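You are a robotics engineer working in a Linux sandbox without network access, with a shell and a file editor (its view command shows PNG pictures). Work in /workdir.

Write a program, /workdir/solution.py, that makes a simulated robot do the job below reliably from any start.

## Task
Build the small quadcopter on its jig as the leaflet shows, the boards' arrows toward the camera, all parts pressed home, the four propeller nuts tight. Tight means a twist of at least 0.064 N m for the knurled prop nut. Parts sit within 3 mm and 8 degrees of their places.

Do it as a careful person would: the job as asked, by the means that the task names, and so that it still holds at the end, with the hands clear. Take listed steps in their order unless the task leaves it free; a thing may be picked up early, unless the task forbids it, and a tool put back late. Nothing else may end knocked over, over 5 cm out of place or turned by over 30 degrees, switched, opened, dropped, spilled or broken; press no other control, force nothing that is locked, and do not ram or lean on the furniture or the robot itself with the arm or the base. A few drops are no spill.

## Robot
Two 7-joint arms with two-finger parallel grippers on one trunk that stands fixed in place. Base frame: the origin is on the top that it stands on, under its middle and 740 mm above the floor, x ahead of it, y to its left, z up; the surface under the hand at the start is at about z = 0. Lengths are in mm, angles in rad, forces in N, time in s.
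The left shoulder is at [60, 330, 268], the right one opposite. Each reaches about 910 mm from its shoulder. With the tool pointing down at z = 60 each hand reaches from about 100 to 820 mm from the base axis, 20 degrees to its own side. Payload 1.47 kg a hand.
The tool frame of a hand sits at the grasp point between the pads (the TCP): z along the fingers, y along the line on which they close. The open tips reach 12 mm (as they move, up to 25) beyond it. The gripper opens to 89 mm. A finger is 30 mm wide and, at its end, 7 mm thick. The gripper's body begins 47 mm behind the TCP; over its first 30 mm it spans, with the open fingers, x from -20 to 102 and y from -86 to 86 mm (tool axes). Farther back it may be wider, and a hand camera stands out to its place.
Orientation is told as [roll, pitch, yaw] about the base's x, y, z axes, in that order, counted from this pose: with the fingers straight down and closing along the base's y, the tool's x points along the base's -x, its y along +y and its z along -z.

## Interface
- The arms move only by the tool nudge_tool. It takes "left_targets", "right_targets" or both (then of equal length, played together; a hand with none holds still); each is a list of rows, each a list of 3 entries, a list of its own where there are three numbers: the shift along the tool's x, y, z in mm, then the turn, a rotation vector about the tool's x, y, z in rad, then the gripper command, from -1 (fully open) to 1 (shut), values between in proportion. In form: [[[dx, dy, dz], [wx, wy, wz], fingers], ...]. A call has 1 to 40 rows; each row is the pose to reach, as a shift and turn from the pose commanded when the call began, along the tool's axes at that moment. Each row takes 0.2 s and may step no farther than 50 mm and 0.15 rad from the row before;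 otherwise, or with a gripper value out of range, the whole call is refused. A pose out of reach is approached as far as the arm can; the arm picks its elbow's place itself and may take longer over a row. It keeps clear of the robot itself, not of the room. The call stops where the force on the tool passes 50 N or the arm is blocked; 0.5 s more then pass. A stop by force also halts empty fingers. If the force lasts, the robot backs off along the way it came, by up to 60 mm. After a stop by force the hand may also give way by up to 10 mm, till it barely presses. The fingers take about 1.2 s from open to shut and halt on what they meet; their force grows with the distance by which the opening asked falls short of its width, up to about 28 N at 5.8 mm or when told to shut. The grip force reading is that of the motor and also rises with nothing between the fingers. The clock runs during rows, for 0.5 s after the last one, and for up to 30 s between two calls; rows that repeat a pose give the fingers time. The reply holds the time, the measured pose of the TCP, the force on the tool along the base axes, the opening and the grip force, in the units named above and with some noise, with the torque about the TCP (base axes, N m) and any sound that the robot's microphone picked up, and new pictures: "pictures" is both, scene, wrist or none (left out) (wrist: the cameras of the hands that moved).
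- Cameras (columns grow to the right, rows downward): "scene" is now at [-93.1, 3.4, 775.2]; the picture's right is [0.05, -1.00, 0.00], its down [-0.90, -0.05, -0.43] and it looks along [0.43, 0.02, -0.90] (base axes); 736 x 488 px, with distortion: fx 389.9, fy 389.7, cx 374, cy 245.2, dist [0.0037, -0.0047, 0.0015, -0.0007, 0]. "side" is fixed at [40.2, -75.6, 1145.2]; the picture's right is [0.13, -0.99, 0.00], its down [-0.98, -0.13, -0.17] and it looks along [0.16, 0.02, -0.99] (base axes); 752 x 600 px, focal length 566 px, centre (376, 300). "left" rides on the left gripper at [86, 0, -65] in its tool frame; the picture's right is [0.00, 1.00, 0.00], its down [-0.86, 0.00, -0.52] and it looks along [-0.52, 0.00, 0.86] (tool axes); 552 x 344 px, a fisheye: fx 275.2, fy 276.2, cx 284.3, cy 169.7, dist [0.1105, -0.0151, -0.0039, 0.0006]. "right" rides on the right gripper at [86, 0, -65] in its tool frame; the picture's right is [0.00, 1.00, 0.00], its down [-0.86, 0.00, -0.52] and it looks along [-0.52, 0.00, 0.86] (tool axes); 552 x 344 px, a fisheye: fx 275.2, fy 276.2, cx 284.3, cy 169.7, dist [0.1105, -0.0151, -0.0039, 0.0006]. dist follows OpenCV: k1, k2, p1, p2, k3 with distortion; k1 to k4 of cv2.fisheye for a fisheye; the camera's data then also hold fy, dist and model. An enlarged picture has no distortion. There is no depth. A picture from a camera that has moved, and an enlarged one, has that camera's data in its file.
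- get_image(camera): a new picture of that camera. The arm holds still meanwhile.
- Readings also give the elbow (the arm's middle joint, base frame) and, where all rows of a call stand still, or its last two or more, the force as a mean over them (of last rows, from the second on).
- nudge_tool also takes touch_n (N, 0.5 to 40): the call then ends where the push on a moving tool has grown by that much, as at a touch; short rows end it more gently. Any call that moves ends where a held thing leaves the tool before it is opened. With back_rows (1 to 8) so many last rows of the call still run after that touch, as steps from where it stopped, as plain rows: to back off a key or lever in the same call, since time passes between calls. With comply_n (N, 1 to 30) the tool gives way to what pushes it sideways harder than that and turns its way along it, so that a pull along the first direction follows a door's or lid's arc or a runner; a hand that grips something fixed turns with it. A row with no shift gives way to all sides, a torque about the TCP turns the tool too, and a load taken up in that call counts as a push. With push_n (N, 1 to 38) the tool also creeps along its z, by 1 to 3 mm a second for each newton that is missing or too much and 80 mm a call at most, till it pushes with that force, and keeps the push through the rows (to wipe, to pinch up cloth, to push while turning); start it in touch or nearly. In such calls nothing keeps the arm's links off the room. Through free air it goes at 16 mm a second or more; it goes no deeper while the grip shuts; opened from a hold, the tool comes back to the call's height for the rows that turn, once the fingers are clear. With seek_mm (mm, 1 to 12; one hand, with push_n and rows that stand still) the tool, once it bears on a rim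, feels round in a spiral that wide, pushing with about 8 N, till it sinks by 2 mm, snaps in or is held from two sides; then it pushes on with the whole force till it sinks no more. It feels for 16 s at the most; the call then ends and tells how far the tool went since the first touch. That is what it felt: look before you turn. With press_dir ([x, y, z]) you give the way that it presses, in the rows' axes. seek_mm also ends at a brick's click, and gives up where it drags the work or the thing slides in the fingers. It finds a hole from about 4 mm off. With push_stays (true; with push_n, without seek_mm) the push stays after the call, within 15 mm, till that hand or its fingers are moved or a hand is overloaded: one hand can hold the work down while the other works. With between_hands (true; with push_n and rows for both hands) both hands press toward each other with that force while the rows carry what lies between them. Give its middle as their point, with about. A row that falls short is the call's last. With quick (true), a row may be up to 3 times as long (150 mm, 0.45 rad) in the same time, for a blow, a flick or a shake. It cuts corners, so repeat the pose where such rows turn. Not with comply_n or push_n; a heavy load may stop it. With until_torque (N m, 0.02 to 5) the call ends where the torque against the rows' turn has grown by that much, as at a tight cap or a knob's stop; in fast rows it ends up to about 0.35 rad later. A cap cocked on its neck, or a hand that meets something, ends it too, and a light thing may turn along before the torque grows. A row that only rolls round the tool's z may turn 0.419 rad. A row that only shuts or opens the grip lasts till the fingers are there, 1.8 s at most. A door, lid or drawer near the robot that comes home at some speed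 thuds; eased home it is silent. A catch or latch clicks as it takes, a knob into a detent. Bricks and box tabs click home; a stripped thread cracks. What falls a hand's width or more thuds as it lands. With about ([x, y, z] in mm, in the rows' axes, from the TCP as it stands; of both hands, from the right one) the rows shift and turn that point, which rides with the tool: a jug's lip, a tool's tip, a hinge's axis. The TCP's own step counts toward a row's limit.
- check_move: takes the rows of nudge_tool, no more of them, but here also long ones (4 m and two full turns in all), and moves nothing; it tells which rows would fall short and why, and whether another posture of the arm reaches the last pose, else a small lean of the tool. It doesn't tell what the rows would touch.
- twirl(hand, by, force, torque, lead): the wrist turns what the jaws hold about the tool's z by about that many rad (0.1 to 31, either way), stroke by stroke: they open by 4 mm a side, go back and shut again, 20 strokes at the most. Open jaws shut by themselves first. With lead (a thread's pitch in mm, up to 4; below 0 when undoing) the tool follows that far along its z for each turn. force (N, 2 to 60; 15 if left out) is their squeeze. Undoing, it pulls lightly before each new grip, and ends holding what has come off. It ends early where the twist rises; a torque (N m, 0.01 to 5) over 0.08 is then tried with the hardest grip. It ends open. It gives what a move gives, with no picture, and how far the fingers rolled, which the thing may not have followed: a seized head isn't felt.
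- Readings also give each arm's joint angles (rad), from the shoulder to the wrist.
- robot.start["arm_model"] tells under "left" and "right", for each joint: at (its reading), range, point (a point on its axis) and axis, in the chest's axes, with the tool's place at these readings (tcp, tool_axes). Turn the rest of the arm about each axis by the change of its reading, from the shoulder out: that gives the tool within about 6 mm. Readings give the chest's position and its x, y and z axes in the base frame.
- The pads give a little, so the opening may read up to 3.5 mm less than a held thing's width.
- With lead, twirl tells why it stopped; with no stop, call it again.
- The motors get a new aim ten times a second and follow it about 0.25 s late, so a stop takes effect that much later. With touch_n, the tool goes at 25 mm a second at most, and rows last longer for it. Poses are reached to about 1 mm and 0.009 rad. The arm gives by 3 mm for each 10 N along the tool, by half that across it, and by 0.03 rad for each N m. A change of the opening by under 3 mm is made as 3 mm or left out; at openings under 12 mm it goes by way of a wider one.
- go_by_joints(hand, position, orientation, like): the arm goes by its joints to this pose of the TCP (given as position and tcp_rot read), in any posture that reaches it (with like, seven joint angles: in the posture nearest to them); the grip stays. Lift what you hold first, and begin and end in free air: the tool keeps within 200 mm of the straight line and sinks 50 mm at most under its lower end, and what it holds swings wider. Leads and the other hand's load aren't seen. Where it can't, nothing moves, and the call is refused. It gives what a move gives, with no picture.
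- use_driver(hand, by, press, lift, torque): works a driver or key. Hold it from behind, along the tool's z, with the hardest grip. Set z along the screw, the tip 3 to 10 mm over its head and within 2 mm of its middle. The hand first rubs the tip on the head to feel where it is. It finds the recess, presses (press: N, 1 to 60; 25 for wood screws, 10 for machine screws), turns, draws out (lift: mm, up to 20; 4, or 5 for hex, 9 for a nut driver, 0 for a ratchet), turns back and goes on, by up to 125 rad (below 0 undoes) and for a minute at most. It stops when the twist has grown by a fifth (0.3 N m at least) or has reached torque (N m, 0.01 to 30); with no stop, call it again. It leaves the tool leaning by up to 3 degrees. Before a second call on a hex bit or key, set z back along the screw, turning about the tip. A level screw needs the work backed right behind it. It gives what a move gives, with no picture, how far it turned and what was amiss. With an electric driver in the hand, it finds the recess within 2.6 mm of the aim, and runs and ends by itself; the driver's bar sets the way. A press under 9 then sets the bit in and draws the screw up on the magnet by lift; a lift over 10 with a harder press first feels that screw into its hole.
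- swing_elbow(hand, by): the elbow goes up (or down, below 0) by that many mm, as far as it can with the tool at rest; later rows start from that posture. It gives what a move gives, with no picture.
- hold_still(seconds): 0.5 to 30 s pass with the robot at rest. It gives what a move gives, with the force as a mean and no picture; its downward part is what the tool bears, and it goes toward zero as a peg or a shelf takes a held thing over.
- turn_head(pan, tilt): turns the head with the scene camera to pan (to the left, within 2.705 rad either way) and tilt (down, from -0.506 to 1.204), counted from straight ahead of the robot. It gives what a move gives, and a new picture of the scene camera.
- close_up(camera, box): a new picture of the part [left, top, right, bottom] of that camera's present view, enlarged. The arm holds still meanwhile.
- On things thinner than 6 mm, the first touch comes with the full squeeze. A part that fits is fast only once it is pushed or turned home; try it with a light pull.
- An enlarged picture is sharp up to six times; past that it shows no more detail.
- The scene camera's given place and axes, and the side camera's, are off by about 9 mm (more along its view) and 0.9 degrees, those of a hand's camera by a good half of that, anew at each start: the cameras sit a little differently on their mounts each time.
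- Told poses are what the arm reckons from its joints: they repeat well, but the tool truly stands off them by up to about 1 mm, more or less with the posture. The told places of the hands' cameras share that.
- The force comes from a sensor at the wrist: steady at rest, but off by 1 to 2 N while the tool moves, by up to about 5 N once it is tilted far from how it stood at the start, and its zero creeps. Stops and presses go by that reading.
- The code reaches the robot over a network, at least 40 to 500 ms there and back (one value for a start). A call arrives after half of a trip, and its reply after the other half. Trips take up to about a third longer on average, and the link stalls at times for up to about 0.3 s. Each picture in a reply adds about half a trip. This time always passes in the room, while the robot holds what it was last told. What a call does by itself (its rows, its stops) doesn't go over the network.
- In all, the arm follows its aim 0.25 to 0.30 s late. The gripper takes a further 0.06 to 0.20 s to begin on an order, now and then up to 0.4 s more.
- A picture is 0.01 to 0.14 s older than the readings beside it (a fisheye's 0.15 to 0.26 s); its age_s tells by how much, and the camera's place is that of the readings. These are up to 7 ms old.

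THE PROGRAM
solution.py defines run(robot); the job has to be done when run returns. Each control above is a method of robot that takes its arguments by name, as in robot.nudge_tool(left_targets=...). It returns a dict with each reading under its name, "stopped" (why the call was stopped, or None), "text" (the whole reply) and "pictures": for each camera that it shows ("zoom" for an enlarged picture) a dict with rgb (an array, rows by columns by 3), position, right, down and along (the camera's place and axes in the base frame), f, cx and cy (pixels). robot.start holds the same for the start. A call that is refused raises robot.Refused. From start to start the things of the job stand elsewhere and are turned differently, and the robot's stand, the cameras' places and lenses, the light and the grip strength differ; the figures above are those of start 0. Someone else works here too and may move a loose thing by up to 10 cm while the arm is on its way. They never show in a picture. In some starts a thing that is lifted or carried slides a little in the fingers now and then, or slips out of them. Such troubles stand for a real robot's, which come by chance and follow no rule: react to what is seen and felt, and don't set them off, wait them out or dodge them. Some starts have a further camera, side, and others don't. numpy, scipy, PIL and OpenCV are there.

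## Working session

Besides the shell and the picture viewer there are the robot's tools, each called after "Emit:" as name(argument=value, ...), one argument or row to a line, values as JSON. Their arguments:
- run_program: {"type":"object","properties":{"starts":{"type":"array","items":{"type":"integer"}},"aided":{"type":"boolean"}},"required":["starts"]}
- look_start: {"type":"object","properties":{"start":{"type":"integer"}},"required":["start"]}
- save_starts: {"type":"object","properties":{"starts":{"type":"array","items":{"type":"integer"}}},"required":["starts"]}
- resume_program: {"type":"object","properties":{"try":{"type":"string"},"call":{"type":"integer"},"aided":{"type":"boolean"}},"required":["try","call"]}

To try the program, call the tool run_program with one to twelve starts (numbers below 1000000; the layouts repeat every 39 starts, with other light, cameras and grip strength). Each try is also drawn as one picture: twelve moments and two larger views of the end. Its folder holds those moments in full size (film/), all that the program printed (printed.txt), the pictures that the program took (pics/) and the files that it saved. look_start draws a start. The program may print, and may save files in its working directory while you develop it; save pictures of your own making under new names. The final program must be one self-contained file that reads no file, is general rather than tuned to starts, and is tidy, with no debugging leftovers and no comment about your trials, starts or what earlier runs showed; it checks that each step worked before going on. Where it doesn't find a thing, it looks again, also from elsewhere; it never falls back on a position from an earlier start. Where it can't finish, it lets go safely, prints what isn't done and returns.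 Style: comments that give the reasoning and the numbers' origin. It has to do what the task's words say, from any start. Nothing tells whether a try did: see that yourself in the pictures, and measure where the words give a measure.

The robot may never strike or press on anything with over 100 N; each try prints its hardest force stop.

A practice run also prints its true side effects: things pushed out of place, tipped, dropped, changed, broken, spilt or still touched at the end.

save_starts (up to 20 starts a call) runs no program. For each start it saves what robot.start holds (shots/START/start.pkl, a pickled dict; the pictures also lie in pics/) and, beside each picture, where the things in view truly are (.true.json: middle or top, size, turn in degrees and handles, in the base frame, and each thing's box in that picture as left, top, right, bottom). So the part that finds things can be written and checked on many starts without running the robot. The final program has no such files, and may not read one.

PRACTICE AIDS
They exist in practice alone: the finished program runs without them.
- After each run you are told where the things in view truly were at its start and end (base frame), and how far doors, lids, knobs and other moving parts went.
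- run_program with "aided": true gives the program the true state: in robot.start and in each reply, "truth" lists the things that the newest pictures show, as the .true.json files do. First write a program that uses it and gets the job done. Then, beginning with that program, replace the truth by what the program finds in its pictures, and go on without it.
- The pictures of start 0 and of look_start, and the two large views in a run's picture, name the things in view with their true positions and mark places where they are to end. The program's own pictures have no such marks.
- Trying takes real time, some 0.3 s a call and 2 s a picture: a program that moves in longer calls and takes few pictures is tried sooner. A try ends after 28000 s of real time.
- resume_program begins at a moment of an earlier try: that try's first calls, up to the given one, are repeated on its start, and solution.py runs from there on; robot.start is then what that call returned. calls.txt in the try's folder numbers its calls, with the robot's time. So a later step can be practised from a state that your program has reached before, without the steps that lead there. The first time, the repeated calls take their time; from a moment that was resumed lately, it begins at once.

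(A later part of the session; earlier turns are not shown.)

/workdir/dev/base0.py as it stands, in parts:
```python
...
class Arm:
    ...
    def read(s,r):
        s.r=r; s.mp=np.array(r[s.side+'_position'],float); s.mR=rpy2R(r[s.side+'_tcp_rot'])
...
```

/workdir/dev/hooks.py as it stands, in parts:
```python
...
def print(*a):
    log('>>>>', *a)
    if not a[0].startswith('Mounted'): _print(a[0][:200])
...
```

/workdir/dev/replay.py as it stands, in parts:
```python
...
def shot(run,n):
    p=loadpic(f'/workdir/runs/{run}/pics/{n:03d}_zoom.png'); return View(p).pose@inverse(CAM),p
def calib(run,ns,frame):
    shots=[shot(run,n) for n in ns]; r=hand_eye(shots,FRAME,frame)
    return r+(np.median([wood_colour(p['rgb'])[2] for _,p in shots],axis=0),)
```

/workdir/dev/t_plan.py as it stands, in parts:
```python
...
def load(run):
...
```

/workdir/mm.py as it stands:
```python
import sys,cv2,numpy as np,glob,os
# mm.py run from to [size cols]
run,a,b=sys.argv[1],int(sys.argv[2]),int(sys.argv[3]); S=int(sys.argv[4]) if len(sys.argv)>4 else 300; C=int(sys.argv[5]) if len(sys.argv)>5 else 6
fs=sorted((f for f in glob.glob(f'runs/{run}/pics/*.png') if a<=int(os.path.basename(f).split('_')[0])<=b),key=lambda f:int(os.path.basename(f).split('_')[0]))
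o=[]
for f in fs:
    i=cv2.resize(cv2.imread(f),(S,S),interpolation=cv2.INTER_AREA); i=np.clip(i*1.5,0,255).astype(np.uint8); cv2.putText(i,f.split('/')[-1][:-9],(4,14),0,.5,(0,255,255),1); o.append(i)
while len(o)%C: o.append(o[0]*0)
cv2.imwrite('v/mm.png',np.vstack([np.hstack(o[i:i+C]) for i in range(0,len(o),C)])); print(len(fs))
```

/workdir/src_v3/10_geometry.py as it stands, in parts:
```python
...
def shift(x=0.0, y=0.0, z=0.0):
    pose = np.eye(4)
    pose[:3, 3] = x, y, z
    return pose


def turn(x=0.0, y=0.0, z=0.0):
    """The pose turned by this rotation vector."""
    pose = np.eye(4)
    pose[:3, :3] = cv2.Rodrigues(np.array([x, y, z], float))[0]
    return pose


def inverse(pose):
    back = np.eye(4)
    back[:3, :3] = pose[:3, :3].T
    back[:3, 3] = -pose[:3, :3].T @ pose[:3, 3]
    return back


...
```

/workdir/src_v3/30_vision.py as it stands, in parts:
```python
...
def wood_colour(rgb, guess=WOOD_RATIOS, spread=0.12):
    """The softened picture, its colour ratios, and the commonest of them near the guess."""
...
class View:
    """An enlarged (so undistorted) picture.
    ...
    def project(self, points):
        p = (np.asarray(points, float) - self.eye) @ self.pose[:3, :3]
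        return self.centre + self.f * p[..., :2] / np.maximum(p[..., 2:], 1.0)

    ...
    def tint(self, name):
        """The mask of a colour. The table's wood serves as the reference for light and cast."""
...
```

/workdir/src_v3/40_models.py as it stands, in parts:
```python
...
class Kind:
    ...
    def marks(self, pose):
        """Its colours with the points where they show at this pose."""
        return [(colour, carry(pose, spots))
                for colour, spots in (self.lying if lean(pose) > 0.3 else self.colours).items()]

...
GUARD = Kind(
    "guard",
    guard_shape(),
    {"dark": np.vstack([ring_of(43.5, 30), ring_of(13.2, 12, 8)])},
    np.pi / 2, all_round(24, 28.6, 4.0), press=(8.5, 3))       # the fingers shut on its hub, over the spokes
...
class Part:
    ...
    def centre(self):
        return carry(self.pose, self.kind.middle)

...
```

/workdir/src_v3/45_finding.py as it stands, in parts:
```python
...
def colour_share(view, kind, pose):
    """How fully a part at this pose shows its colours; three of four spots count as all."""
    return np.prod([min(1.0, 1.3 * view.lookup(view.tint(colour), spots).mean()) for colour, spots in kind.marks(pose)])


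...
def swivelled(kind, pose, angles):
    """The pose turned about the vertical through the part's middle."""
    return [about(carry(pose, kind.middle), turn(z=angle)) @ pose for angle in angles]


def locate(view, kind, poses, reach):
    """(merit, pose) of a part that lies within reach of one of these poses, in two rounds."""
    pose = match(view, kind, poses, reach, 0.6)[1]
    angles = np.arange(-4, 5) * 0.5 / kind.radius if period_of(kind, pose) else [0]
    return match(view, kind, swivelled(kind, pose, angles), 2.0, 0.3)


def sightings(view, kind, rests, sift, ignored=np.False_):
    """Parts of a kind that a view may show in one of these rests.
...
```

View /workdir/v/mm.png

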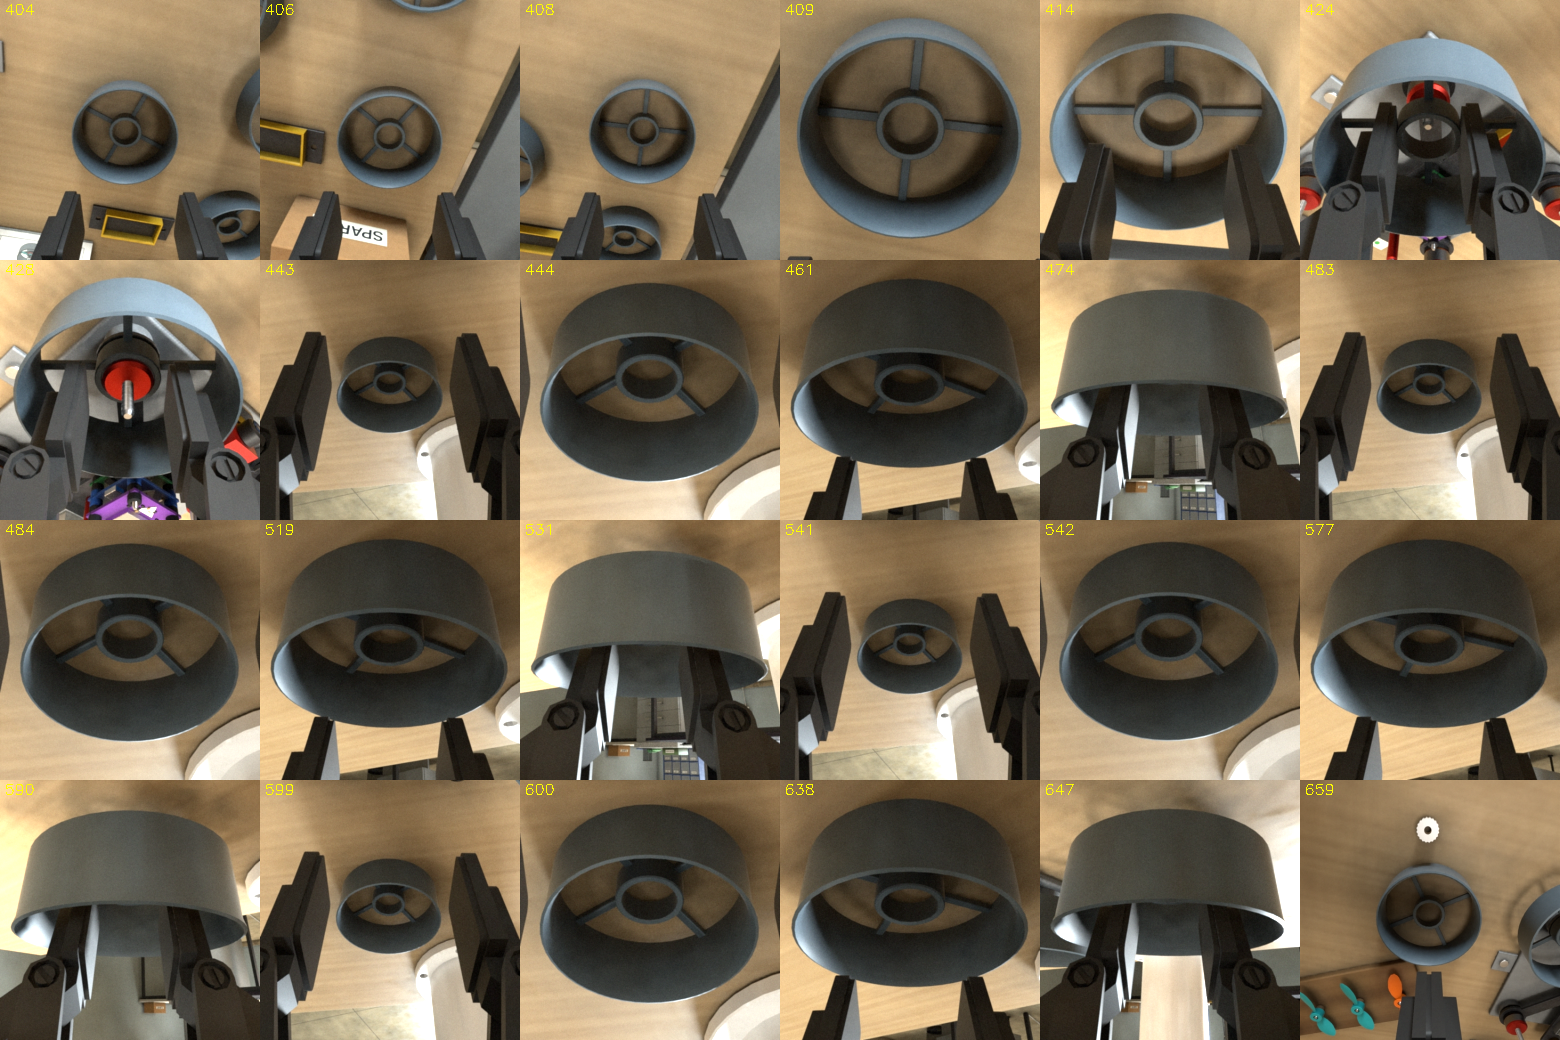

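```bash
cd /workdir && cat dev/replay.py; cat src/45_finding.py | sed -n 1,175p
```

```text
exec(open('/workdir/dev/dv.py').read())
CAM=np.eye(4); CAM[:3,0]=[0,1,0]; CAM[:3,2]=HAND_CAMERA_AXIS/np.linalg.norm(HAND_CAMERA_AXIS); CAM[:3,1]=np.cross(CAM[:3,2],CAM[:3,0]); CAM[:3,3]=[86,0,-65]
def shot(run,n):
    p=loadpic(f'/workdir/runs/{run}/pics/{n:03d}_zoom.png'); return View(p).pose@inverse(CAM),p
def calib(run,ns,frame):
    shots=[shot(run,n) for n in ns]; r=hand_eye(shots,FRAME,frame)
    return r+(np.median([wood_colour(p['rgb'])[2] for _,p in shots],axis=0),)
# ---------------------------------------------------------------------------------------------
# Finding things: colour tells where to look, the edges tell whether it is there.
# ---------------------------------------------------------------------------------------------

def blobs(view, mask, size, level, most=14):
    """Where patches of a mask, about size mm across, lie at that height; the clearest first."""
    sigma = size / 3 * view.scale(view.on_level(view.size / 2, level))
    shrink = max(1, int(sigma / 2))
    mask = cv2.blur(mask.astype(np.float32), (shrink, shrink))[::shrink, ::shrink]
    inner, outer = (cv2.GaussianBlur(mask, (0, 0), k * sigma / shrink) for k in (1, 2))
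    standing_out = inner - outer
    peaks = np.argwhere((standing_out == ndimage.maximum_filter(standing_out, 7)) & (standing_out > 0.03))
    peaks = peaks[np.argsort(-standing_out[tuple(peaks.T)])][:most]
    return view.on_level(shrink * peaks[:, ::-1], level)


def colour_share(view, kind, pose):
    """How fully a part at this pose shows its colours; three of four spots count as all."""
    return np.prod([min(1.0, 1.3 * view.lookup(view.tint(colour), spots).mean()) for colour, spots in kind.marks(pose)])


def period_of(kind, pose):
    """The turn about the vertical after which a part in this pose looks the same; 0 if any does."""
    return kind.period if abs(pose[2, 2]) > 0.999 or (kind is RECEIVER and abs(pose[2, 0]) > 0.999) else 2 * np.pi


def headings(kind, pose, step):
    """Turns that move a part's rim by step mm, over one period."""
    period = period_of(kind, pose)
    count = max(1, int(period * kind.radius / step))
    return np.arange(count) * period / count


def match(view, kind, poses, reach, grain):
    """The best of these poses, slid by up to reach mm, with its merit from edges and colour."""
    found = [(score * (0.25 + 0.75 * colour_share(view, kind, pose)), pose)
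             for score, pose in search(view, kind.shape, poses, reach, grain)]
    return max(found, key=lambda entry: entry[0], default=(0.0, poses[0]))


def swivelled(kind, pose, angles):
    """The pose turned about the vertical through the part's middle."""
    return [about(carry(pose, kind.middle), turn(z=angle)) @ pose for angle in angles]


def locate(view, kind, poses, reach):
    """(merit, pose) of a part that lies within reach of one of these poses, in two rounds."""
    pose = match(view, kind, poses, reach, 0.6)[1]
    angles = np.arange(-4, 5) * 0.5 / kind.radius if period_of(kind, pose) else [0]
    return match(view, kind, swivelled(kind, pose, angles), 2.0, 0.3)


def sightings(view, kind, rests, sift, ignored=np.False_):
    """Parts of a kind that a view may show in one of these rests.

    Patches of its colour, but for those in the mask ignored, propose places; sift gives those worth a try.
    """
    grain = max(0.7, 1.0 / view.scale(view.on_level(view.size / 2, 0)))
    found = []
    for rest in rests:
        colour, spots = kind.marks(rest)[0]
        middle, size = spots.mean(0), np.sort(np.ptp(spots[:, :2], axis=0)).mean() + 6
        for place in sift(blobs(view, view.tint(colour) & ~ignored, size, middle[2])):
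            poses = [shift(*place) @ turn(z=angle) @ shift(*-middle) @ rest for angle in headings(kind, rest, 4.0)]
            merit, pose = match(view, kind, poses, 3 + 0.3 * size, grain)
            # The first rest is the usual one; another has to fit clearly better.
            found.append(Part(kind, pose, merit if rest is rests[0] else 0.9 * merit))
    return found


def find_frame(view):
    """(merit, pose) of the frame. Two of its red motor caps, side by side, propose a pose.

    From afar its two ends look alike.
    """
    best = 0.0, None
    caps = blobs(view, view.tint("red"), 22, FRAME_HEIGHT + 16)
    for (first, second), i in itertools.product(itertools.permutations(caps, 2), range(4)):
        a, b = np.array(MOTORS[i - 1]), np.array(MOTORS[i])
        if abs(np.linalg.norm(second - first) - np.linalg.norm(b - a)) > 6:
            continue
        angle = np.arctan2(*(second - first)[1::-1]) - np.arctan2(*(b - a)[::-1])
        pose = shift(*(first + second) / 2) @ turn(z=angle) @ shift(*-(a + b) / 2, -16)
        if view.lookup(view.tint("red"), carry(pose, np.c_[MOTORS, np.full(4, 16)])).sum() >= 3:
            best = max([best] + search(view, FRAME, [pose], 5, 1.0), key=lambda entry: entry[0])
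    return best


def home_in(view, shape, pose, reach, depth):
    """(score, pose) of the frame in the view of a camera whose own place is not known yet.

    It may show up to reach mm aside, and depth mm nearer or farther than the camera is told.
    """
    sight = unit(pose[:3, 3] - view.eye)
    for share, (farther, angle) in itertools.product((1, 0.5, 0.2), ((depth, 0), (0, 0.08))):
        poses = [shift(*sight * farther * step) @ pose @ turn(z=angle * step) for step in np.linspace(-share, share, 9)]
        score, pose = (search(view, shape, poses, reach * share ** 2 + 3, 0.5 + 0.5 * share) or [(0.0, pose)])[0]
    return score, pose


def find_leaflet(view, table):
    """The leaflet's pose. It stands about 200 mm behind the table's origin, under the frame.

    Its paper and print are less brown than the table, the wall and the boxes round it.
    """
    sheet, pose = LEAFLET[0], table @ shift(-200)
    for step in (16, 8, 4, 2):
        rims = [np.vstack([points for points, _ in sheet.rim(sheet.half, 0, 15)]) * (1 + side * (step + 1) / sheet.half)
                for side in (-1, 1)]
        poses = [pose @ shift(x, y) @ turn(z=angle / 200) for x, y, angle in step * grid_of(*[range(-4, 5)] * 3)]
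        pixels = view.project([carry(pose @ sheet.pose, rims) for pose in poses])
        red, _, blue = np.moveaxis(view.sample(pixels) + 5, -1, 0)
        contrast = np.clip(-np.diff(np.log(blue / red), axis=1), -0.25, 0.25)
        pose = poses[np.argmax((contrast * view.shows(pixels[:, 1:])).sum((1, 2)))]
    return pose


def arrow_turn(view, pose):
    """(clearness, turn) that brings a board's x along its white arrow.

    The arrow spans from (8, +-6) to (17, 0). Each row and column of the pattern sums to
    nothing, so only slanted edges score, and chips and glare do not.
    """
    spots = grid_of(np.arange(8.5, 17.1, 0.5), np.arange(-6, 6.1, 0.5), [5.8])
    pattern = 1.0 * (np.abs(spots[:, 1]) < (17 - spots[:, 0]) * 6 / 9).reshape(18, -1)
    pattern -= pattern.mean(0)
    pattern -= pattern.mean(1)[:, None]
    colours = np.array([view.sample(view.project(carry(pose @ turn(z=i * np.pi / 2), spots))) for i in range(4)])
    light = np.log(colours.min(2) + 10)
    light = np.maximum(light, np.median(light))                # dark chips count as plain board
    scores = light @ pattern.ravel() / np.sum(pattern ** 2)
    return scores.max() - max(0.0, np.sort(scores)[-2]), turn(z=scores.argmax() * np.pi / 2)


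def top_mark(view, kind, pose):
    """How clearly a view shows what marks a part's top: 1 and more is clear. None if it cannot tell.

    The marks are a board's arrow, the receiver's LED and the dark bands of the battery's label.
    """
    def colours(*spots):
        return view.sample(view.project(carry(pose, grid_of(*spots)))) + 5

    if unit(view.eye - pose[:3, 3]) @ pose[:3, 2] < 0.2:
        return None
    if kind is RECEIVER:
        red, green, blue = colours(range(-4, 5), range(-7, 8), [18.3]).T
        greenness = np.log(2 * green / (red + blue))
        return (np.sort(greenness)[-5] - np.median(greenness)) / 0.17
    if kind is BATTERY:
        label, bands = (np.median(colours((-x, x), range(-12, 13, 3), [23])) for x in (21, 27))
        return np.log(label / bands) / 0.35
    return arrow_turn(view, pose)[0] / 0.15 if kind in BOARDS else None


def along_blades(view, kind, pose):
    """A propeller's pose, turned to where its colour lies round the hub."""
    angles = np.radians(np.arange(-30, 31))
    radii = np.r_[-34:-11, 12:35]
    points = np.stack([np.outer(np.cos(angles), radii), np.outer(np.sin(angles), radii),
                       np.full((len(angles), len(radii)), 4.5)], -1)
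    weight = view.lookup(view.tint(*kind.colours), carry(pose, points)).sum(1)
    return pose @ turn(z=weight @ angles / max(1, weight.sum()))


def overlap(first, second):
    """Whether two sightings claim the same spot. Only the antenna or a fallen part may lie on another kind."""
    apart = np.linalg.norm(first.centre() - second.centre())
    on_top = first.kind is not second.kind and any(part.kind is ANTENNA or part.fallen for part in (first, second))
    if on_top or apart > first.kind.radius + second.kind.radius:
        return False
    if first.kind is second.kind and apart < 0.7 * first.kind.radius:
        return True
    for one, other in ((first, second), (second, first)):
        footprint = cv2.convexHull(other.cloud()[:, :2].astype(np.float32))
        if cv2.pointPolygonTest(footprint, tuple(one.centre()[:2]), True) > -4:
```

```bash
cd /workdir && sed -n 1,150p src/30_vision.py; grep -n "GUARD" -A6 src/40_models.py | head -60
```

```text
# ---------------------------------------------------------------------------------------------
# Measuring: a shape is laid over the edges of enlarged pictures.
# ---------------------------------------------------------------------------------------------

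# The logarithms of red / green and blue / green of the table's wood under white light.
WOOD_RATIOS = np.array([0.21, -0.31])
# Middle and half width of a hue in degrees, and its least saturation. Glare pales the boards.
HUES = {"red": (0, 14, 0.42), "orange": (22, 14, 0.68), "yellow": (48, 13, 0.62), "green": (120, 38, 0.1),
        "teal": (173, 24, 0.25), "blue": (218, 25, 0.12), "purple": (278, 32, 0.1)}


def wood_colour(rgb, guess=WOOD_RATIOS, spread=0.12):
    """The softened picture, its colour ratios, and the commonest of them near the guess."""
    soft = cv2.GaussianBlur(np.asarray(rgb, np.float32), (0, 0), 1.0) + 4
    ratios = np.log(soft[..., ::2] / soft[..., 1:2])
    counts, *bins = np.histogram2d(*(ratios[::2, ::2] - guess).reshape(-1, 2).T,
                                   bins=31, range=[(-0.2, 0.2)] * 2)
    casts = np.stack(np.meshgrid(*[(b[1:] + b[:-1]) / 2 for b in bins], indexing="ij"), -1)
    counts = (ndimage.gaussian_filter(counts, 1.5) + 1) * np.exp(-(casts ** 2).sum(2) / 2 / spread ** 2)
    return soft, ratios, guess + casts.reshape(-1, 2)[counts.argmax()]


class View:
    """An enlarged (so undistorted) picture.

    correction moves the told camera to where it is, screens are solids that block the sight,
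    and wood is the table's colour as this camera usually shows it.
    """

    def __init__(self, picture, correction=np.eye(4), screens=(), wood=WOOD_RATIOS):
        told = shift(*picture["position"])
        axes = np.column_stack([picture["right"], picture["down"], picture["along"]])
        told[:3, :3] = Rotation.from_matrix(axes).as_matrix()
        self.pose = correction @ told
        self.eye = self.pose[:3, 3]
        self.f = picture["f"]
        self.centre = np.array([picture["cx"], picture["cy"]]) - 0.5
        self.rgb = np.asarray(picture["rgb"], np.float32)
        self.size = np.array(self.rgb.shape[1::-1])
        self.smooth = cv2.GaussianBlur(self.rgb, (0, 0), 0.8)
        rows = cv2.blur(self.smooth, (5, 1))
        self.noise = np.median(np.linalg.norm(rows[2:] - rows[:-2], axis=2)) / 2     # the slope of plain patches
        self.screens, self.wood = list(screens), wood
        self._fields, self._tints = {}, None

    def project(self, points):
        p = (np.asarray(points, float) - self.eye) @ self.pose[:3, :3]
        return self.centre + self.f * p[..., :2] / np.maximum(p[..., 2:], 1.0)

    def on_level(self, pixels, z):
        """The points at height z that show at these pixels."""
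        flat = (np.asarray(pixels, float) - self.centre) / self.f
        rays = np.concatenate([flat, np.ones(flat.shape[:-1] + (1,))], -1) @ self.pose[:3, :3].T
        return self.eye + rays * (z - self.eye[2]) / rays[..., 2:]

    def scale(self, point):
        """Pixels for a millimetre at that point."""
        return self.f / np.linalg.norm(point - self.eye)

    def shows(self, pixels, margin=0):
        return np.all((pixels >= margin) & (pixels <= self.size - 1 - margin), axis=-1)

    def lookup(self, mask, points):
        """A mask's values at these points; False outside the picture."""
        pixels = self.project(points)
        u, v = np.moveaxis(np.clip(np.rint(pixels), 0, self.size - 1).astype(int), -1, 0)
        return mask[v, u] & self.shows(pixels)

    def covered(self, solids, margin=0.0):
        """The mask of what these solids cover, each taken as convex and widened by margin mm."""
        mask = np.zeros(self.size[::-1], np.uint8)
        for solid in solids:
            corners = solid.corners(margin)
            if np.all((corners - self.eye) @ self.pose[:3, 2] > 5):
                hull = cv2.convexHull(np.clip(self.project(corners), -9000, 9000).astype(np.int32))
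                cv2.fillConvexPoly(mask, hull, 1)
        return mask > 0

    def speckled(self, points, margin):
        """The mask of what lies within margin mm of these points; unlike covered, it keeps holes open."""
        mask = np.zeros(self.size[::-1], np.uint8)
        pixels = self.project(points)
        mask[tuple(np.rint(pixels[self.shows(pixels)]).astype(int).T[::-1])] = 1
        size = 2 * round(margin * self.scale(self.on_level(self.size / 2, 0))) + 1
        return cv2.dilate(mask, np.ones((size, size))) > 0

    def sample(self, pixels):
        where = np.asarray(pixels, np.float32)
        grid = where.reshape(-1, where.shape[-2] if where.ndim > 2 else 1, 2)
        colours = cv2.remap(self.smooth, grid, None, cv2.INTER_LINEAR,
                            borderMode=cv2.BORDER_REPLICATE)
        return colours.reshape(where.shape[:-1] + (3,))

    def edge_field(self, shrink):
        """The edges' directions as doubled angles (complex, length up to 1) in a shrunk picture.

        Contrast counts relative to brightness, so that an edge in shadow weighs as much.
        """
        if shrink not in self._fields:
            soft = np.log(cv2.GaussianBlur(self.rgb, (0, 0), 0.4 + 0.45 * shrink) + 20)
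            soft = soft[::shrink, ::shrink]
            gx, gy = (cv2.Sobel(soft, cv2.CV_32F, a, 1 - a, scale=1 / 8) for a in (1, 0))
            weight = 1 / ((gx * gx + gy * gy).sum(2) + 0.05 ** 2)
            self._fields[shrink] = ((gx + 1j * gy) ** 2).sum(2) * weight
        return self._fields[shrink]

    def tint(self, name):
        """The mask of a colour. The table's wood serves as the reference for light and cast."""
        if self._tints is None:
            soft, ratios, table = wood_colour(self.rgb, self.wood, 0.06)
            wood = (np.linalg.norm(ratios - table, axis=2) < 0.13).astype(np.float32)
            small = cv2.resize(np.dstack([wood * soft[..., 1], wood]), None, fx=0.125, fy=0.125,
                               interpolation=cv2.INTER_AREA)
            small = cv2.GaussianBlur(small, (0, 0), 4) + 0.02 * small.mean((0, 1)) + 1e-6
            light = cv2.resize(small[..., 0] / small[..., 1], tuple(self.size))
            balance = np.exp(np.insert(WOOD_RATIOS - table, 1, 0)).astype(np.float32)
            hue, strength, value = cv2.split(cv2.cvtColor(soft * balance, cv2.COLOR_RGB2HSV))
            self._tints = {key: (np.abs(wrap(hue - middle, 360)) < span) & (strength > least)
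                           for key, (middle, span, least) in HUES.items()}
            self._tints.update(pale=(strength < 0.22) & (value > 0.95 * light), wood=wood > 0,
                               black=value < 0.8 * light, grey=strength < 0.3,
                               busy=cv2.GaussianBlur(np.abs(self.edge_field(1)), (0, 0), 3) > 0.15,
                               dark=((strength < 0.22) | self._tints["blue"]) & (value < 1.05 * light))
        return self._tints[name]

    def edges_of(self, shape, pose, pitch):
        """The shape's visible edge points (its own frame), their pixels and normals."""
        back = inverse(pose)
        points, tangents, seen = visible_edges(shape, carry(back, self.eye), pitch,
                                               placed(self.screens, back))
        pixels = self.project(carry(pose, points))
        run = self.project(carry(pose, points + 0.05 * tangents)) - pixels
        # An edge that points at the camera has no direction in the picture.
        seen &= np.linalg.norm(run, axis=1) > 0.015 * self.scale(pose[:3, 3])
        seen &= self.shows(pixels, 4)
        return points[seen], pixels[seen], unit(run[seen])[:, ::-1] * [1, -1]

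    def nearest_edges(self, pixels, normals, reach):
        """For each pixel, how far along its normal the likeliest edge lies (nan: none)."""
        offsets = np.arange(-int(reach) - 2, int(reach) + 3)
        line = pixels[:, None] + offsets[:, None] * normals[:, None]
        aside = normals[:, None, ::-1] * [1, -1]
        profile = sum(self.sample(line + k * aside) for k in (-2, -1, 0, 1, 2)) / 5
        slope = np.linalg.norm(profile[:, 2:] - profile[:, :-2], axis=2) / 2
        before, here, after = slope[:, :-2], slope[:, 1:-1], slope[:, 2:]
        contrast = here / (profile[:, 2:-2].mean(2) + 20)
        peak = (here > before) & (here >= after) & (contrast > 0.02) & (here > 3 * self.noise)
        where = offsets[2:-2] + 0.5 * (after - before) / np.maximum(2 * here - before - after, 1e-6)
        merit = peak * contrast / (contrast + 0.05) * np.exp(-2 * (np.clip(where / reach, -3, 3)) ** 2)
        rows, best = np.arange(len(pixels)), merit.argmax(1)
151:GUARD = Kind(
152-    "guard",
153-    guard_shape(),
154-    {"dark": np.vstack([ring_of(43.5, 30), ring_of(13.2, 12, 8)])},
155-    np.pi / 2, all_round(24, 28.6, 4.0), press=(8.5, 3))       # the fingers shut on its hub, over the spokes
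156-NUT = Kind(
157-    "nut",
--
175:KINDS = (*BOARDS, *PROPELLERS, CAMERA, RECEIVER, ANTENNA, GUARD, NUT, DECK, BATTERY)
176-
177-LEAFLET = placed([box(428, 306, -3, 0, (0, 153))], turn(z=np.pi / 2) @ turn(x=np.pi / 3))
178-
179-
180-class Seat:
181-    """Where a part belongs on the frame.
--
208:    *(Seat(GUARD, at, 0, 16, 4, np.pi / 4, push=4, let_go=16.5) for at in MOTORS),
209-    *(Seat(TEAL_PROPELLER if x * y > 0 else ORANGE_PROPELLER, (x, y), 16, 34, 2, np.pi / 2) for x, y in MOTORS),
210-    # A nut drops onto its thread six turns above its place.
211-    *(Seat(NUT, at, 25, 34, 24, push=10, let_go=8.2, rest=4.8) for at in MOTORS),
212-    Seat(DECK, (0, 0), 36.2, 44, 2),
213-    Seat(BATTERY, (0, 0), 40.9, 50.2, 2, let_go=3.5),
214-]
```

```bash
cd /workdir && export OMP_NUM_THREADS=1 OPENBLAS_NUM_THREADS=1 && ls runs/035_start249/pics/*.png | head -30 | xargs -n1 basename | tr '\n' ' '; echo; python3 - <<'EOF'
import json,glob,os
for run,lo,hi in (('035_start249',0,45),('035_start251',0,45),('035_start251',440,530)):
  fs=sorted(glob.glob(f'/workdir/runs/{run}/pics/*zoom.json'),key=lambda f:int(os.path.basename(f).split('_')[0]))
  for f in fs:
    n=int(os.path.basename(f).split('_')[0])
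    if lo<n<hi:
        j=json.load(open(f)); print(n, [round(x) for x in j['position']], round(j['f']), end=' | ')
  print()
EOF
python3 mm.py 035_start251 470 530 260 6
```

```text
000_left.png 000_right.png 000_scene.png 000_side.png 008_scene.png 009_zoom.png 010_zoom.png 011_zoom.png 012_zoom.png 013_zoom.png 014_zoom.png 015_zoom.png 017_zoom.png 018_zoom.png 019_zoom.png 023_zoom.png 026_zoom.png 028_zoom.png 031_zoom.png 034_zoom.png 035_zoom.png 041_zoom.png 051_zoom.png 057_zoom.png 061_zoom.png 062_zoom.png 068_zoom.png 078_zoom.png 084_zoom.png 089_zoom.png 
9 [-90, 25, 782] 2015 | 10 [-90, 25, 782] 1144 | 11 [-90, 25, 782] 1147 | 12 [-90, 25, 782] 1150 | 13 [-90, 25, 782] 1144 | 14 [-90, 25, 782] 1147 | 15 [-90, 25, 782] 1150 | 17 [-90, 25, 782] 1142 | 18 [-90, 25, 782] 1146 | 19 [-90, 25, 782] 1149 | 23 [336, 257, 225] 451 | 26 [442, 171, 224] 505 | 28 [472, 363, 224] 505 | 31 [346, 315, 225] 452 | 34 [312, 63, 200] 522 | 35 [312, 64, 200] 1621 | 41 [320, 67, 121] 1193 | 
9 [-94, 34, 782] 1948 | 10 [-94, 34, 782] 1150 | 11 [-94, 34, 782] 1152 | 12 [-94, 34, 782] 1155 | 13 [-94, 34, 782] 1149 | 14 [-94, 34, 782] 1152 | 15 [-94, 34, 782] 1156 | 16 [-94, 34, 782] 1147 | 17 [-94, 34, 782] 1150 | 18 [-94, 34, 782] 1153 | 23 [322, 254, 224] 451 | 25 [426, 168, 225] 506 | 28 [460, 359, 224] 506 | 30 [332, 312, 225] 452 | 33 [350, -17, 200] 482 | 34 [350, -17, 199] 1524 | 40 [428, -68, 121] 1074 | 
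442 [452, 120, 128] 650 | 445 [453, 120, 101] 742 | 448 [453, 120, 139] 910 | 467 [412, 463, 199] 461 | 468 [412, 464, 199] 978 | 473 [428, 414, 133] 709 | 481 [236, 209, 145] 522 | 486 [237, 209, 127] 551 | 500 [-94, 34, 782] 1170 | 501 [-94, 34, 782] 1173 | 502 [-94, 34, 782] 1176 | 503 [-94, 34, 782] 1170 | 504 [-94, 34, 782] 1173 | 505 [-94, 34, 782] 1177 | 506 [-94, 34, 782] 1168 | 507 [-94, 34, 782] 1172 | 508 [-94, 34, 782] 1174 | 510 [429, 619, 200] 461 | 513 [217, 473, 284] 467 | 515 [282, 479, 199] 459 | 517 [206, 615, 200] 460 | 520 [220, 590, 284] 513 | 522 [436, 665, 285] 468 | 
18
```

View /workdir/v/mm.png

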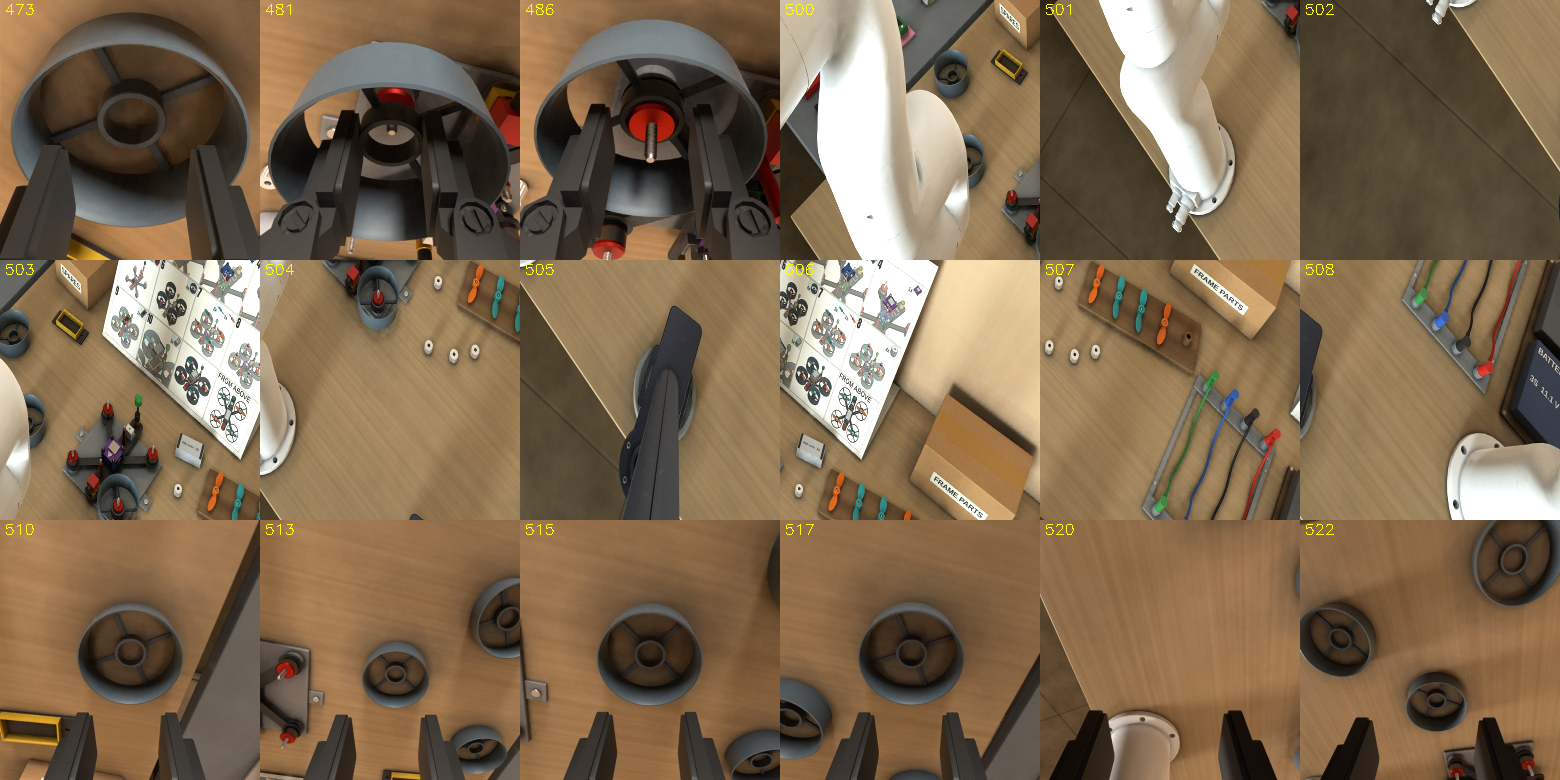

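```bash
cd /workdir && export OMP_NUM_THREADS=1 OPENBLAS_NUM_THREADS=1 && cat > dev/t_guard.py <<'EOF'
exec(open('/workdir/dev/replay.py').read())
import pickle,os
frame=shift(393.7,263.5,21.4)@turn(z=np.radians(167.3))
out=[]
for run,ns,looks in (('035_start249',(23,26,28,31),(404,406,408,680,682,751)),('035_start251',(23,25,28,30),(467,510,515,517,513,522))):
    f=f'/tmp/{run}.pkl'
    if not os.path.exists(f): pickle.dump(calib(run,ns,frame),open(f,'wb'))
    mount,fr,wood=pickle.load(open(f,'rb')); print(run,fr[:3,3].round(1),wood.round(2))
    for n in looks:
        tool,p=shot(run,n); v=View(p,tool@mount@inverse(tool),wood=wood)
        found=sightings(v,GUARD,GUARD.rests,lambda pl:pl)
        found.sort(key=lambda q:-q.merit)
        for q in found[:2]:
            m,pose=locate(v,GUARD,swivelled(GUARD,q.pose,(-.1,0,.1)),12)
            print(n,q.centre().round(),'merit %.2f colour %.2f'%(q.merit,colour_share(v,GUARD,q.pose)),'| locate %.2f colour %.2f'%(m,colour_share(v,GUARD,pose)), 'table',wood_colour(v.rgb,wood,.06)[2].round(2))
        im=np.clip(v.rgb*1.4,0,255).astype(np.uint8); im2=im.copy(); im2[v.tint('dark')]=(0,200,0)
        if found:
            for u,w in v.project(GUARD.marks(found[0].pose)[0][1]): cv2.circle(im2,(int(u),int(w)),2,(255,0,0),-1)
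        out.append(cv2.resize(im2,(390,390))[...,::-1])
cv2.imwrite('/workdir/v/mm.png',np.vstack([np.hstack(out[i:i+4]) for i in range(0,12,4)]))
EOF
time python3 dev/t_guard.py; grep -n "def view" -A16 src/50_arm.py; sed -n 150,230p src/30_vision.py
```

```text
035_start249 [394.3 263.6  21.4] [ 0.18 -0.32]
404 [593. 585.  15.] merit 0.36 colour 0.72 | locate 0.29 colour 0.52 table [ 0.17 -0.31]
404 [637. 368.  15.] merit 0.07 colour 0.59 | locate 0.07 colour 0.59 table [ 0.17 -0.31]
406 [660. 691.  15.] merit 0.10 colour 1.00 | locate 0.08 colour 1.00 table [ 0.17 -0.3 ]
406 [689. 519.  15.] merit 0.07 colour 0.45 | locate 0.05 colour 0.52 table [ 0.17 -0.3 ]
408 [528. 722.  15.] merit 0.10 colour 0.98 | locate 0.08 colour 0.98 table [ 0.17 -0.3 ]
408 [602. 575.  15.] merit 0.09 colour 0.52 | locate 0.29 colour 0.39 table [ 0.17 -0.3 ]
680 [594. 586.  15.] merit 0.34 colour 0.59 | locate 0.29 colour 0.39 table [ 0.17 -0.3 ]
680 [630. 385.  15.] merit 0.08 colour 0.59 | locate 0.10 colour 0.65 table [ 0.17 -0.3 ]
682 [693. 709.  15.] merit 0.09 colour 0.98 | locate 0.09 colour 0.98 table [ 0.17 -0.3 ]
682 [713. 505.  15.] merit 0.09 colour 0.39 | locate 0.06 colour 0.39 table [ 0.17 -0.3 ]
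751 [481. 465.  15.] merit 0.35 colour 0.52 | locate 0.55 colour 0.85 table [ 0.17 -0.3 ]
035_start251 [395.1 263.3  21.4] [ 0.29 -0.39]
467 [606. 504.  15.] merit 0.08 colour 0.52 | locate 0.07 colour 0.45 table [ 0.29 -0.38]
467 [620. 368.  15.] merit 0.07 colour 0.33 | locate 0.08 colour 0.26 table [ 0.29 -0.38]
510 [641. 520.  15.] merit 0.10 colour 0.39 | locate 0.13 colour 0.33 table [ 0.29 -0.38]
510 [656. 749.  15.] merit 0.05 colour 0.78 | locate 0.05 colour 0.72 table [ 0.29 -0.38]
515 [483. 595.  15.] merit 0.08 colour 0.72 | locate 0.15 colour 0.45 table [ 0.27 -0.38]
515 [534. 386.  15.] merit 0.03 colour 0.59 | locate 0.02 colour 0.65 table [ 0.27 -0.38]
517 [406. 735.  15.] merit 0.16 colour 0.91 | locate 0.12 colour 0.98 table [ 0.27 -0.38]
517 [420. 504.  15.] merit 0.06 colour 0.45 | locate 0.09 colour 0.52 table [ 0.27 -0.38]
513 [369. 480.  15.] merit 0.59 colour 0.85 | locate 0.54 colour 0.72 table [ 0.27 -0.38]
513 [292. 615.  15.] merit 0.34 colour 0.39 | locate 0.25 colour 0.20 table [ 0.27 -0.38]
522 [370. 479.  15.] merit 0.73 colour 0.98 | locate 0.76 colour 0.98 table [ 0.29 -0.38]
522 [279. 638.  15.] merit 0.11 colour 0.39 | locate 0.09 colour 0.45 table [ 0.29 -0.38]
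221:    def view(self, point, radius):
222-        """The same as a View, with the camera's error taken out and the fingers as screens."""
223-        return View(self.photo(point, radius), self.pose @ self.mount @ inverse(self.pose),
224-                    placed(finger_shape(self.width + 3), self.pose), self.wood)
225-
226-
        rows, best = np.arange(len(pixels)), merit.argmax(1)
        return np.where(merit[rows, best] > 0, where[rows, best], np.nan)


class Slider:
    """Slides outlines that lie about a place over a view, by up to reach mm in steps of about grain mm."""

    def __init__(self, view, place, reach, grain):
        self.view, self.grain = view, grain
        self.shrink = max(1, int(round(view.scale(place) * grain)))
        self.span = int(reach * view.scale(place) / self.shrink) + 1
        self.field = np.pad(view.edge_field(self.shrink), self.span + 1)

    def scores(self, shape, pose):
        """For each shift (rows by columns), how many of the outline's points lie on edges; and of how many."""
        _, pixels, normals = self.view.edges_of(shape, pose, 4 * self.grain)
        size = 2 * self.span + 1
        total = np.zeros((size, size), np.complex64)
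        wanted = ((normals[:, 0] - 1j * normals[:, 1]) ** 2).astype(np.complex64)
        for (u, v), direction in zip(np.rint(pixels / self.shrink).astype(int) + 1, wanted):
            total += self.field[v:v + size, u:u + size] * direction
        return total.real, len(pixels)


def search(view, shape, poses, reach, grain=0.5):
    """Slides each pose over its level by up to reach mm; gives (score, pose), the best first."""
    slider, found = Slider(view, poses[0][:3, 3], reach, grain), []
    for pose in poses:
        scores, count = slider.scores(shape, pose)
        if count >= 10:
            v, u = np.unravel_index(scores.argmax(), scores.shape)
            middle = carry(pose, np.mean([solid.pose[:3, 3] for solid in shape], 0))
            moved = view.on_level(view.project(middle) + slider.shrink * (np.array([u, v]) - slider.span), middle[2])
            found.append((scores[v, u] / count, shift(*(moved - middle)) @ pose))
    return sorted(found, key=lambda entry: -entry[0])


def search_in_space(views, shape, poses, place, reach, grain):
    """The same with several views, for poses about one place that may also be shifted in height.

    A short outline meets edges by chance more readily, so the score grows with the root of the length.
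    """
    shifts = grid_of(*[np.arange(-reach, reach + grain, grain)] * 3)
    shifts = shifts[np.linalg.norm(shifts, axis=1) < reach]
    sliders, found = [Slider(view, place, 1.4 * reach, grain) for view in views], []
    cells = [np.clip(np.rint((view.project(place + shifts) - view.project(place)) / slider.shrink).astype(int)
                     + slider.span, 0, 2 * slider.span).T for view, slider in zip(views, sliders)]
    for pose in poses:
        maps, counts = zip(*(slider.scores(shape, pose) for slider in sliders))
        scores = sum(one[v, u] for one, (u, v) in zip(maps, cells)) / np.sqrt(sum(counts) + 10)
        found.append((scores.max(), shift(*shifts[scores.argmax()]) @ pose))
    return found


# share: how much of the outline lies on edges. hits: how many of its points. info: the inverse covariance.
Fit = collections.namedtuple("Fit", "pose share hits info")


def refine(views, shape, pose, slack, axes=None, start=None, reaches=(1.6, 1.0, 0.6, 0.4, 0.4), pitch=1.0):
    """Fits the pose to the edges of the views.

    slack: how far it may lie from the given pose, as three shifts and three turns along axes
    (by default the base's axes at the shape's origin). start: a better first guess.
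    reaches: how far, in mm, edges are looked for in each round.
    """
    axes = shift(*pose[:3, 3]) if axes is None else axes
    local, probes = inverse(axes) @ pose, np.diag([0.02] * 3 + [0.0005] * 3)
    # The arm stands about a millimetre off its told pose, so each of several views has a shift of its own.
    slack = np.r_[slack, np.full(3 * len(views), 1.0 if len(views) > 1 else 1e-3)]
    unknowns = np.zeros(len(slack))
    if start is not None:
        unknowns[:6] = as_step(inverse(axes) @ start @ inverse(local))
    for reach in reaches:
        info, pull, hits, total = np.zeros((len(slack),) * 2), np.zeros(len(slack)), 0, 0
        for i, view in enumerate(views):
            mix = np.eye(6, len(slack))
            mix[:3, 6 + 3 * i:9 + 3 * i] = np.eye(3)
            step = mix @ unknowns
            pose = axes @ as_pose(step) @ local
            points, pixels, normals = view.edges_of(shape, pose, pitch)
            if not len(points):
real	0m23.329s
user	0m22.819s
sys	0m0.381s
```

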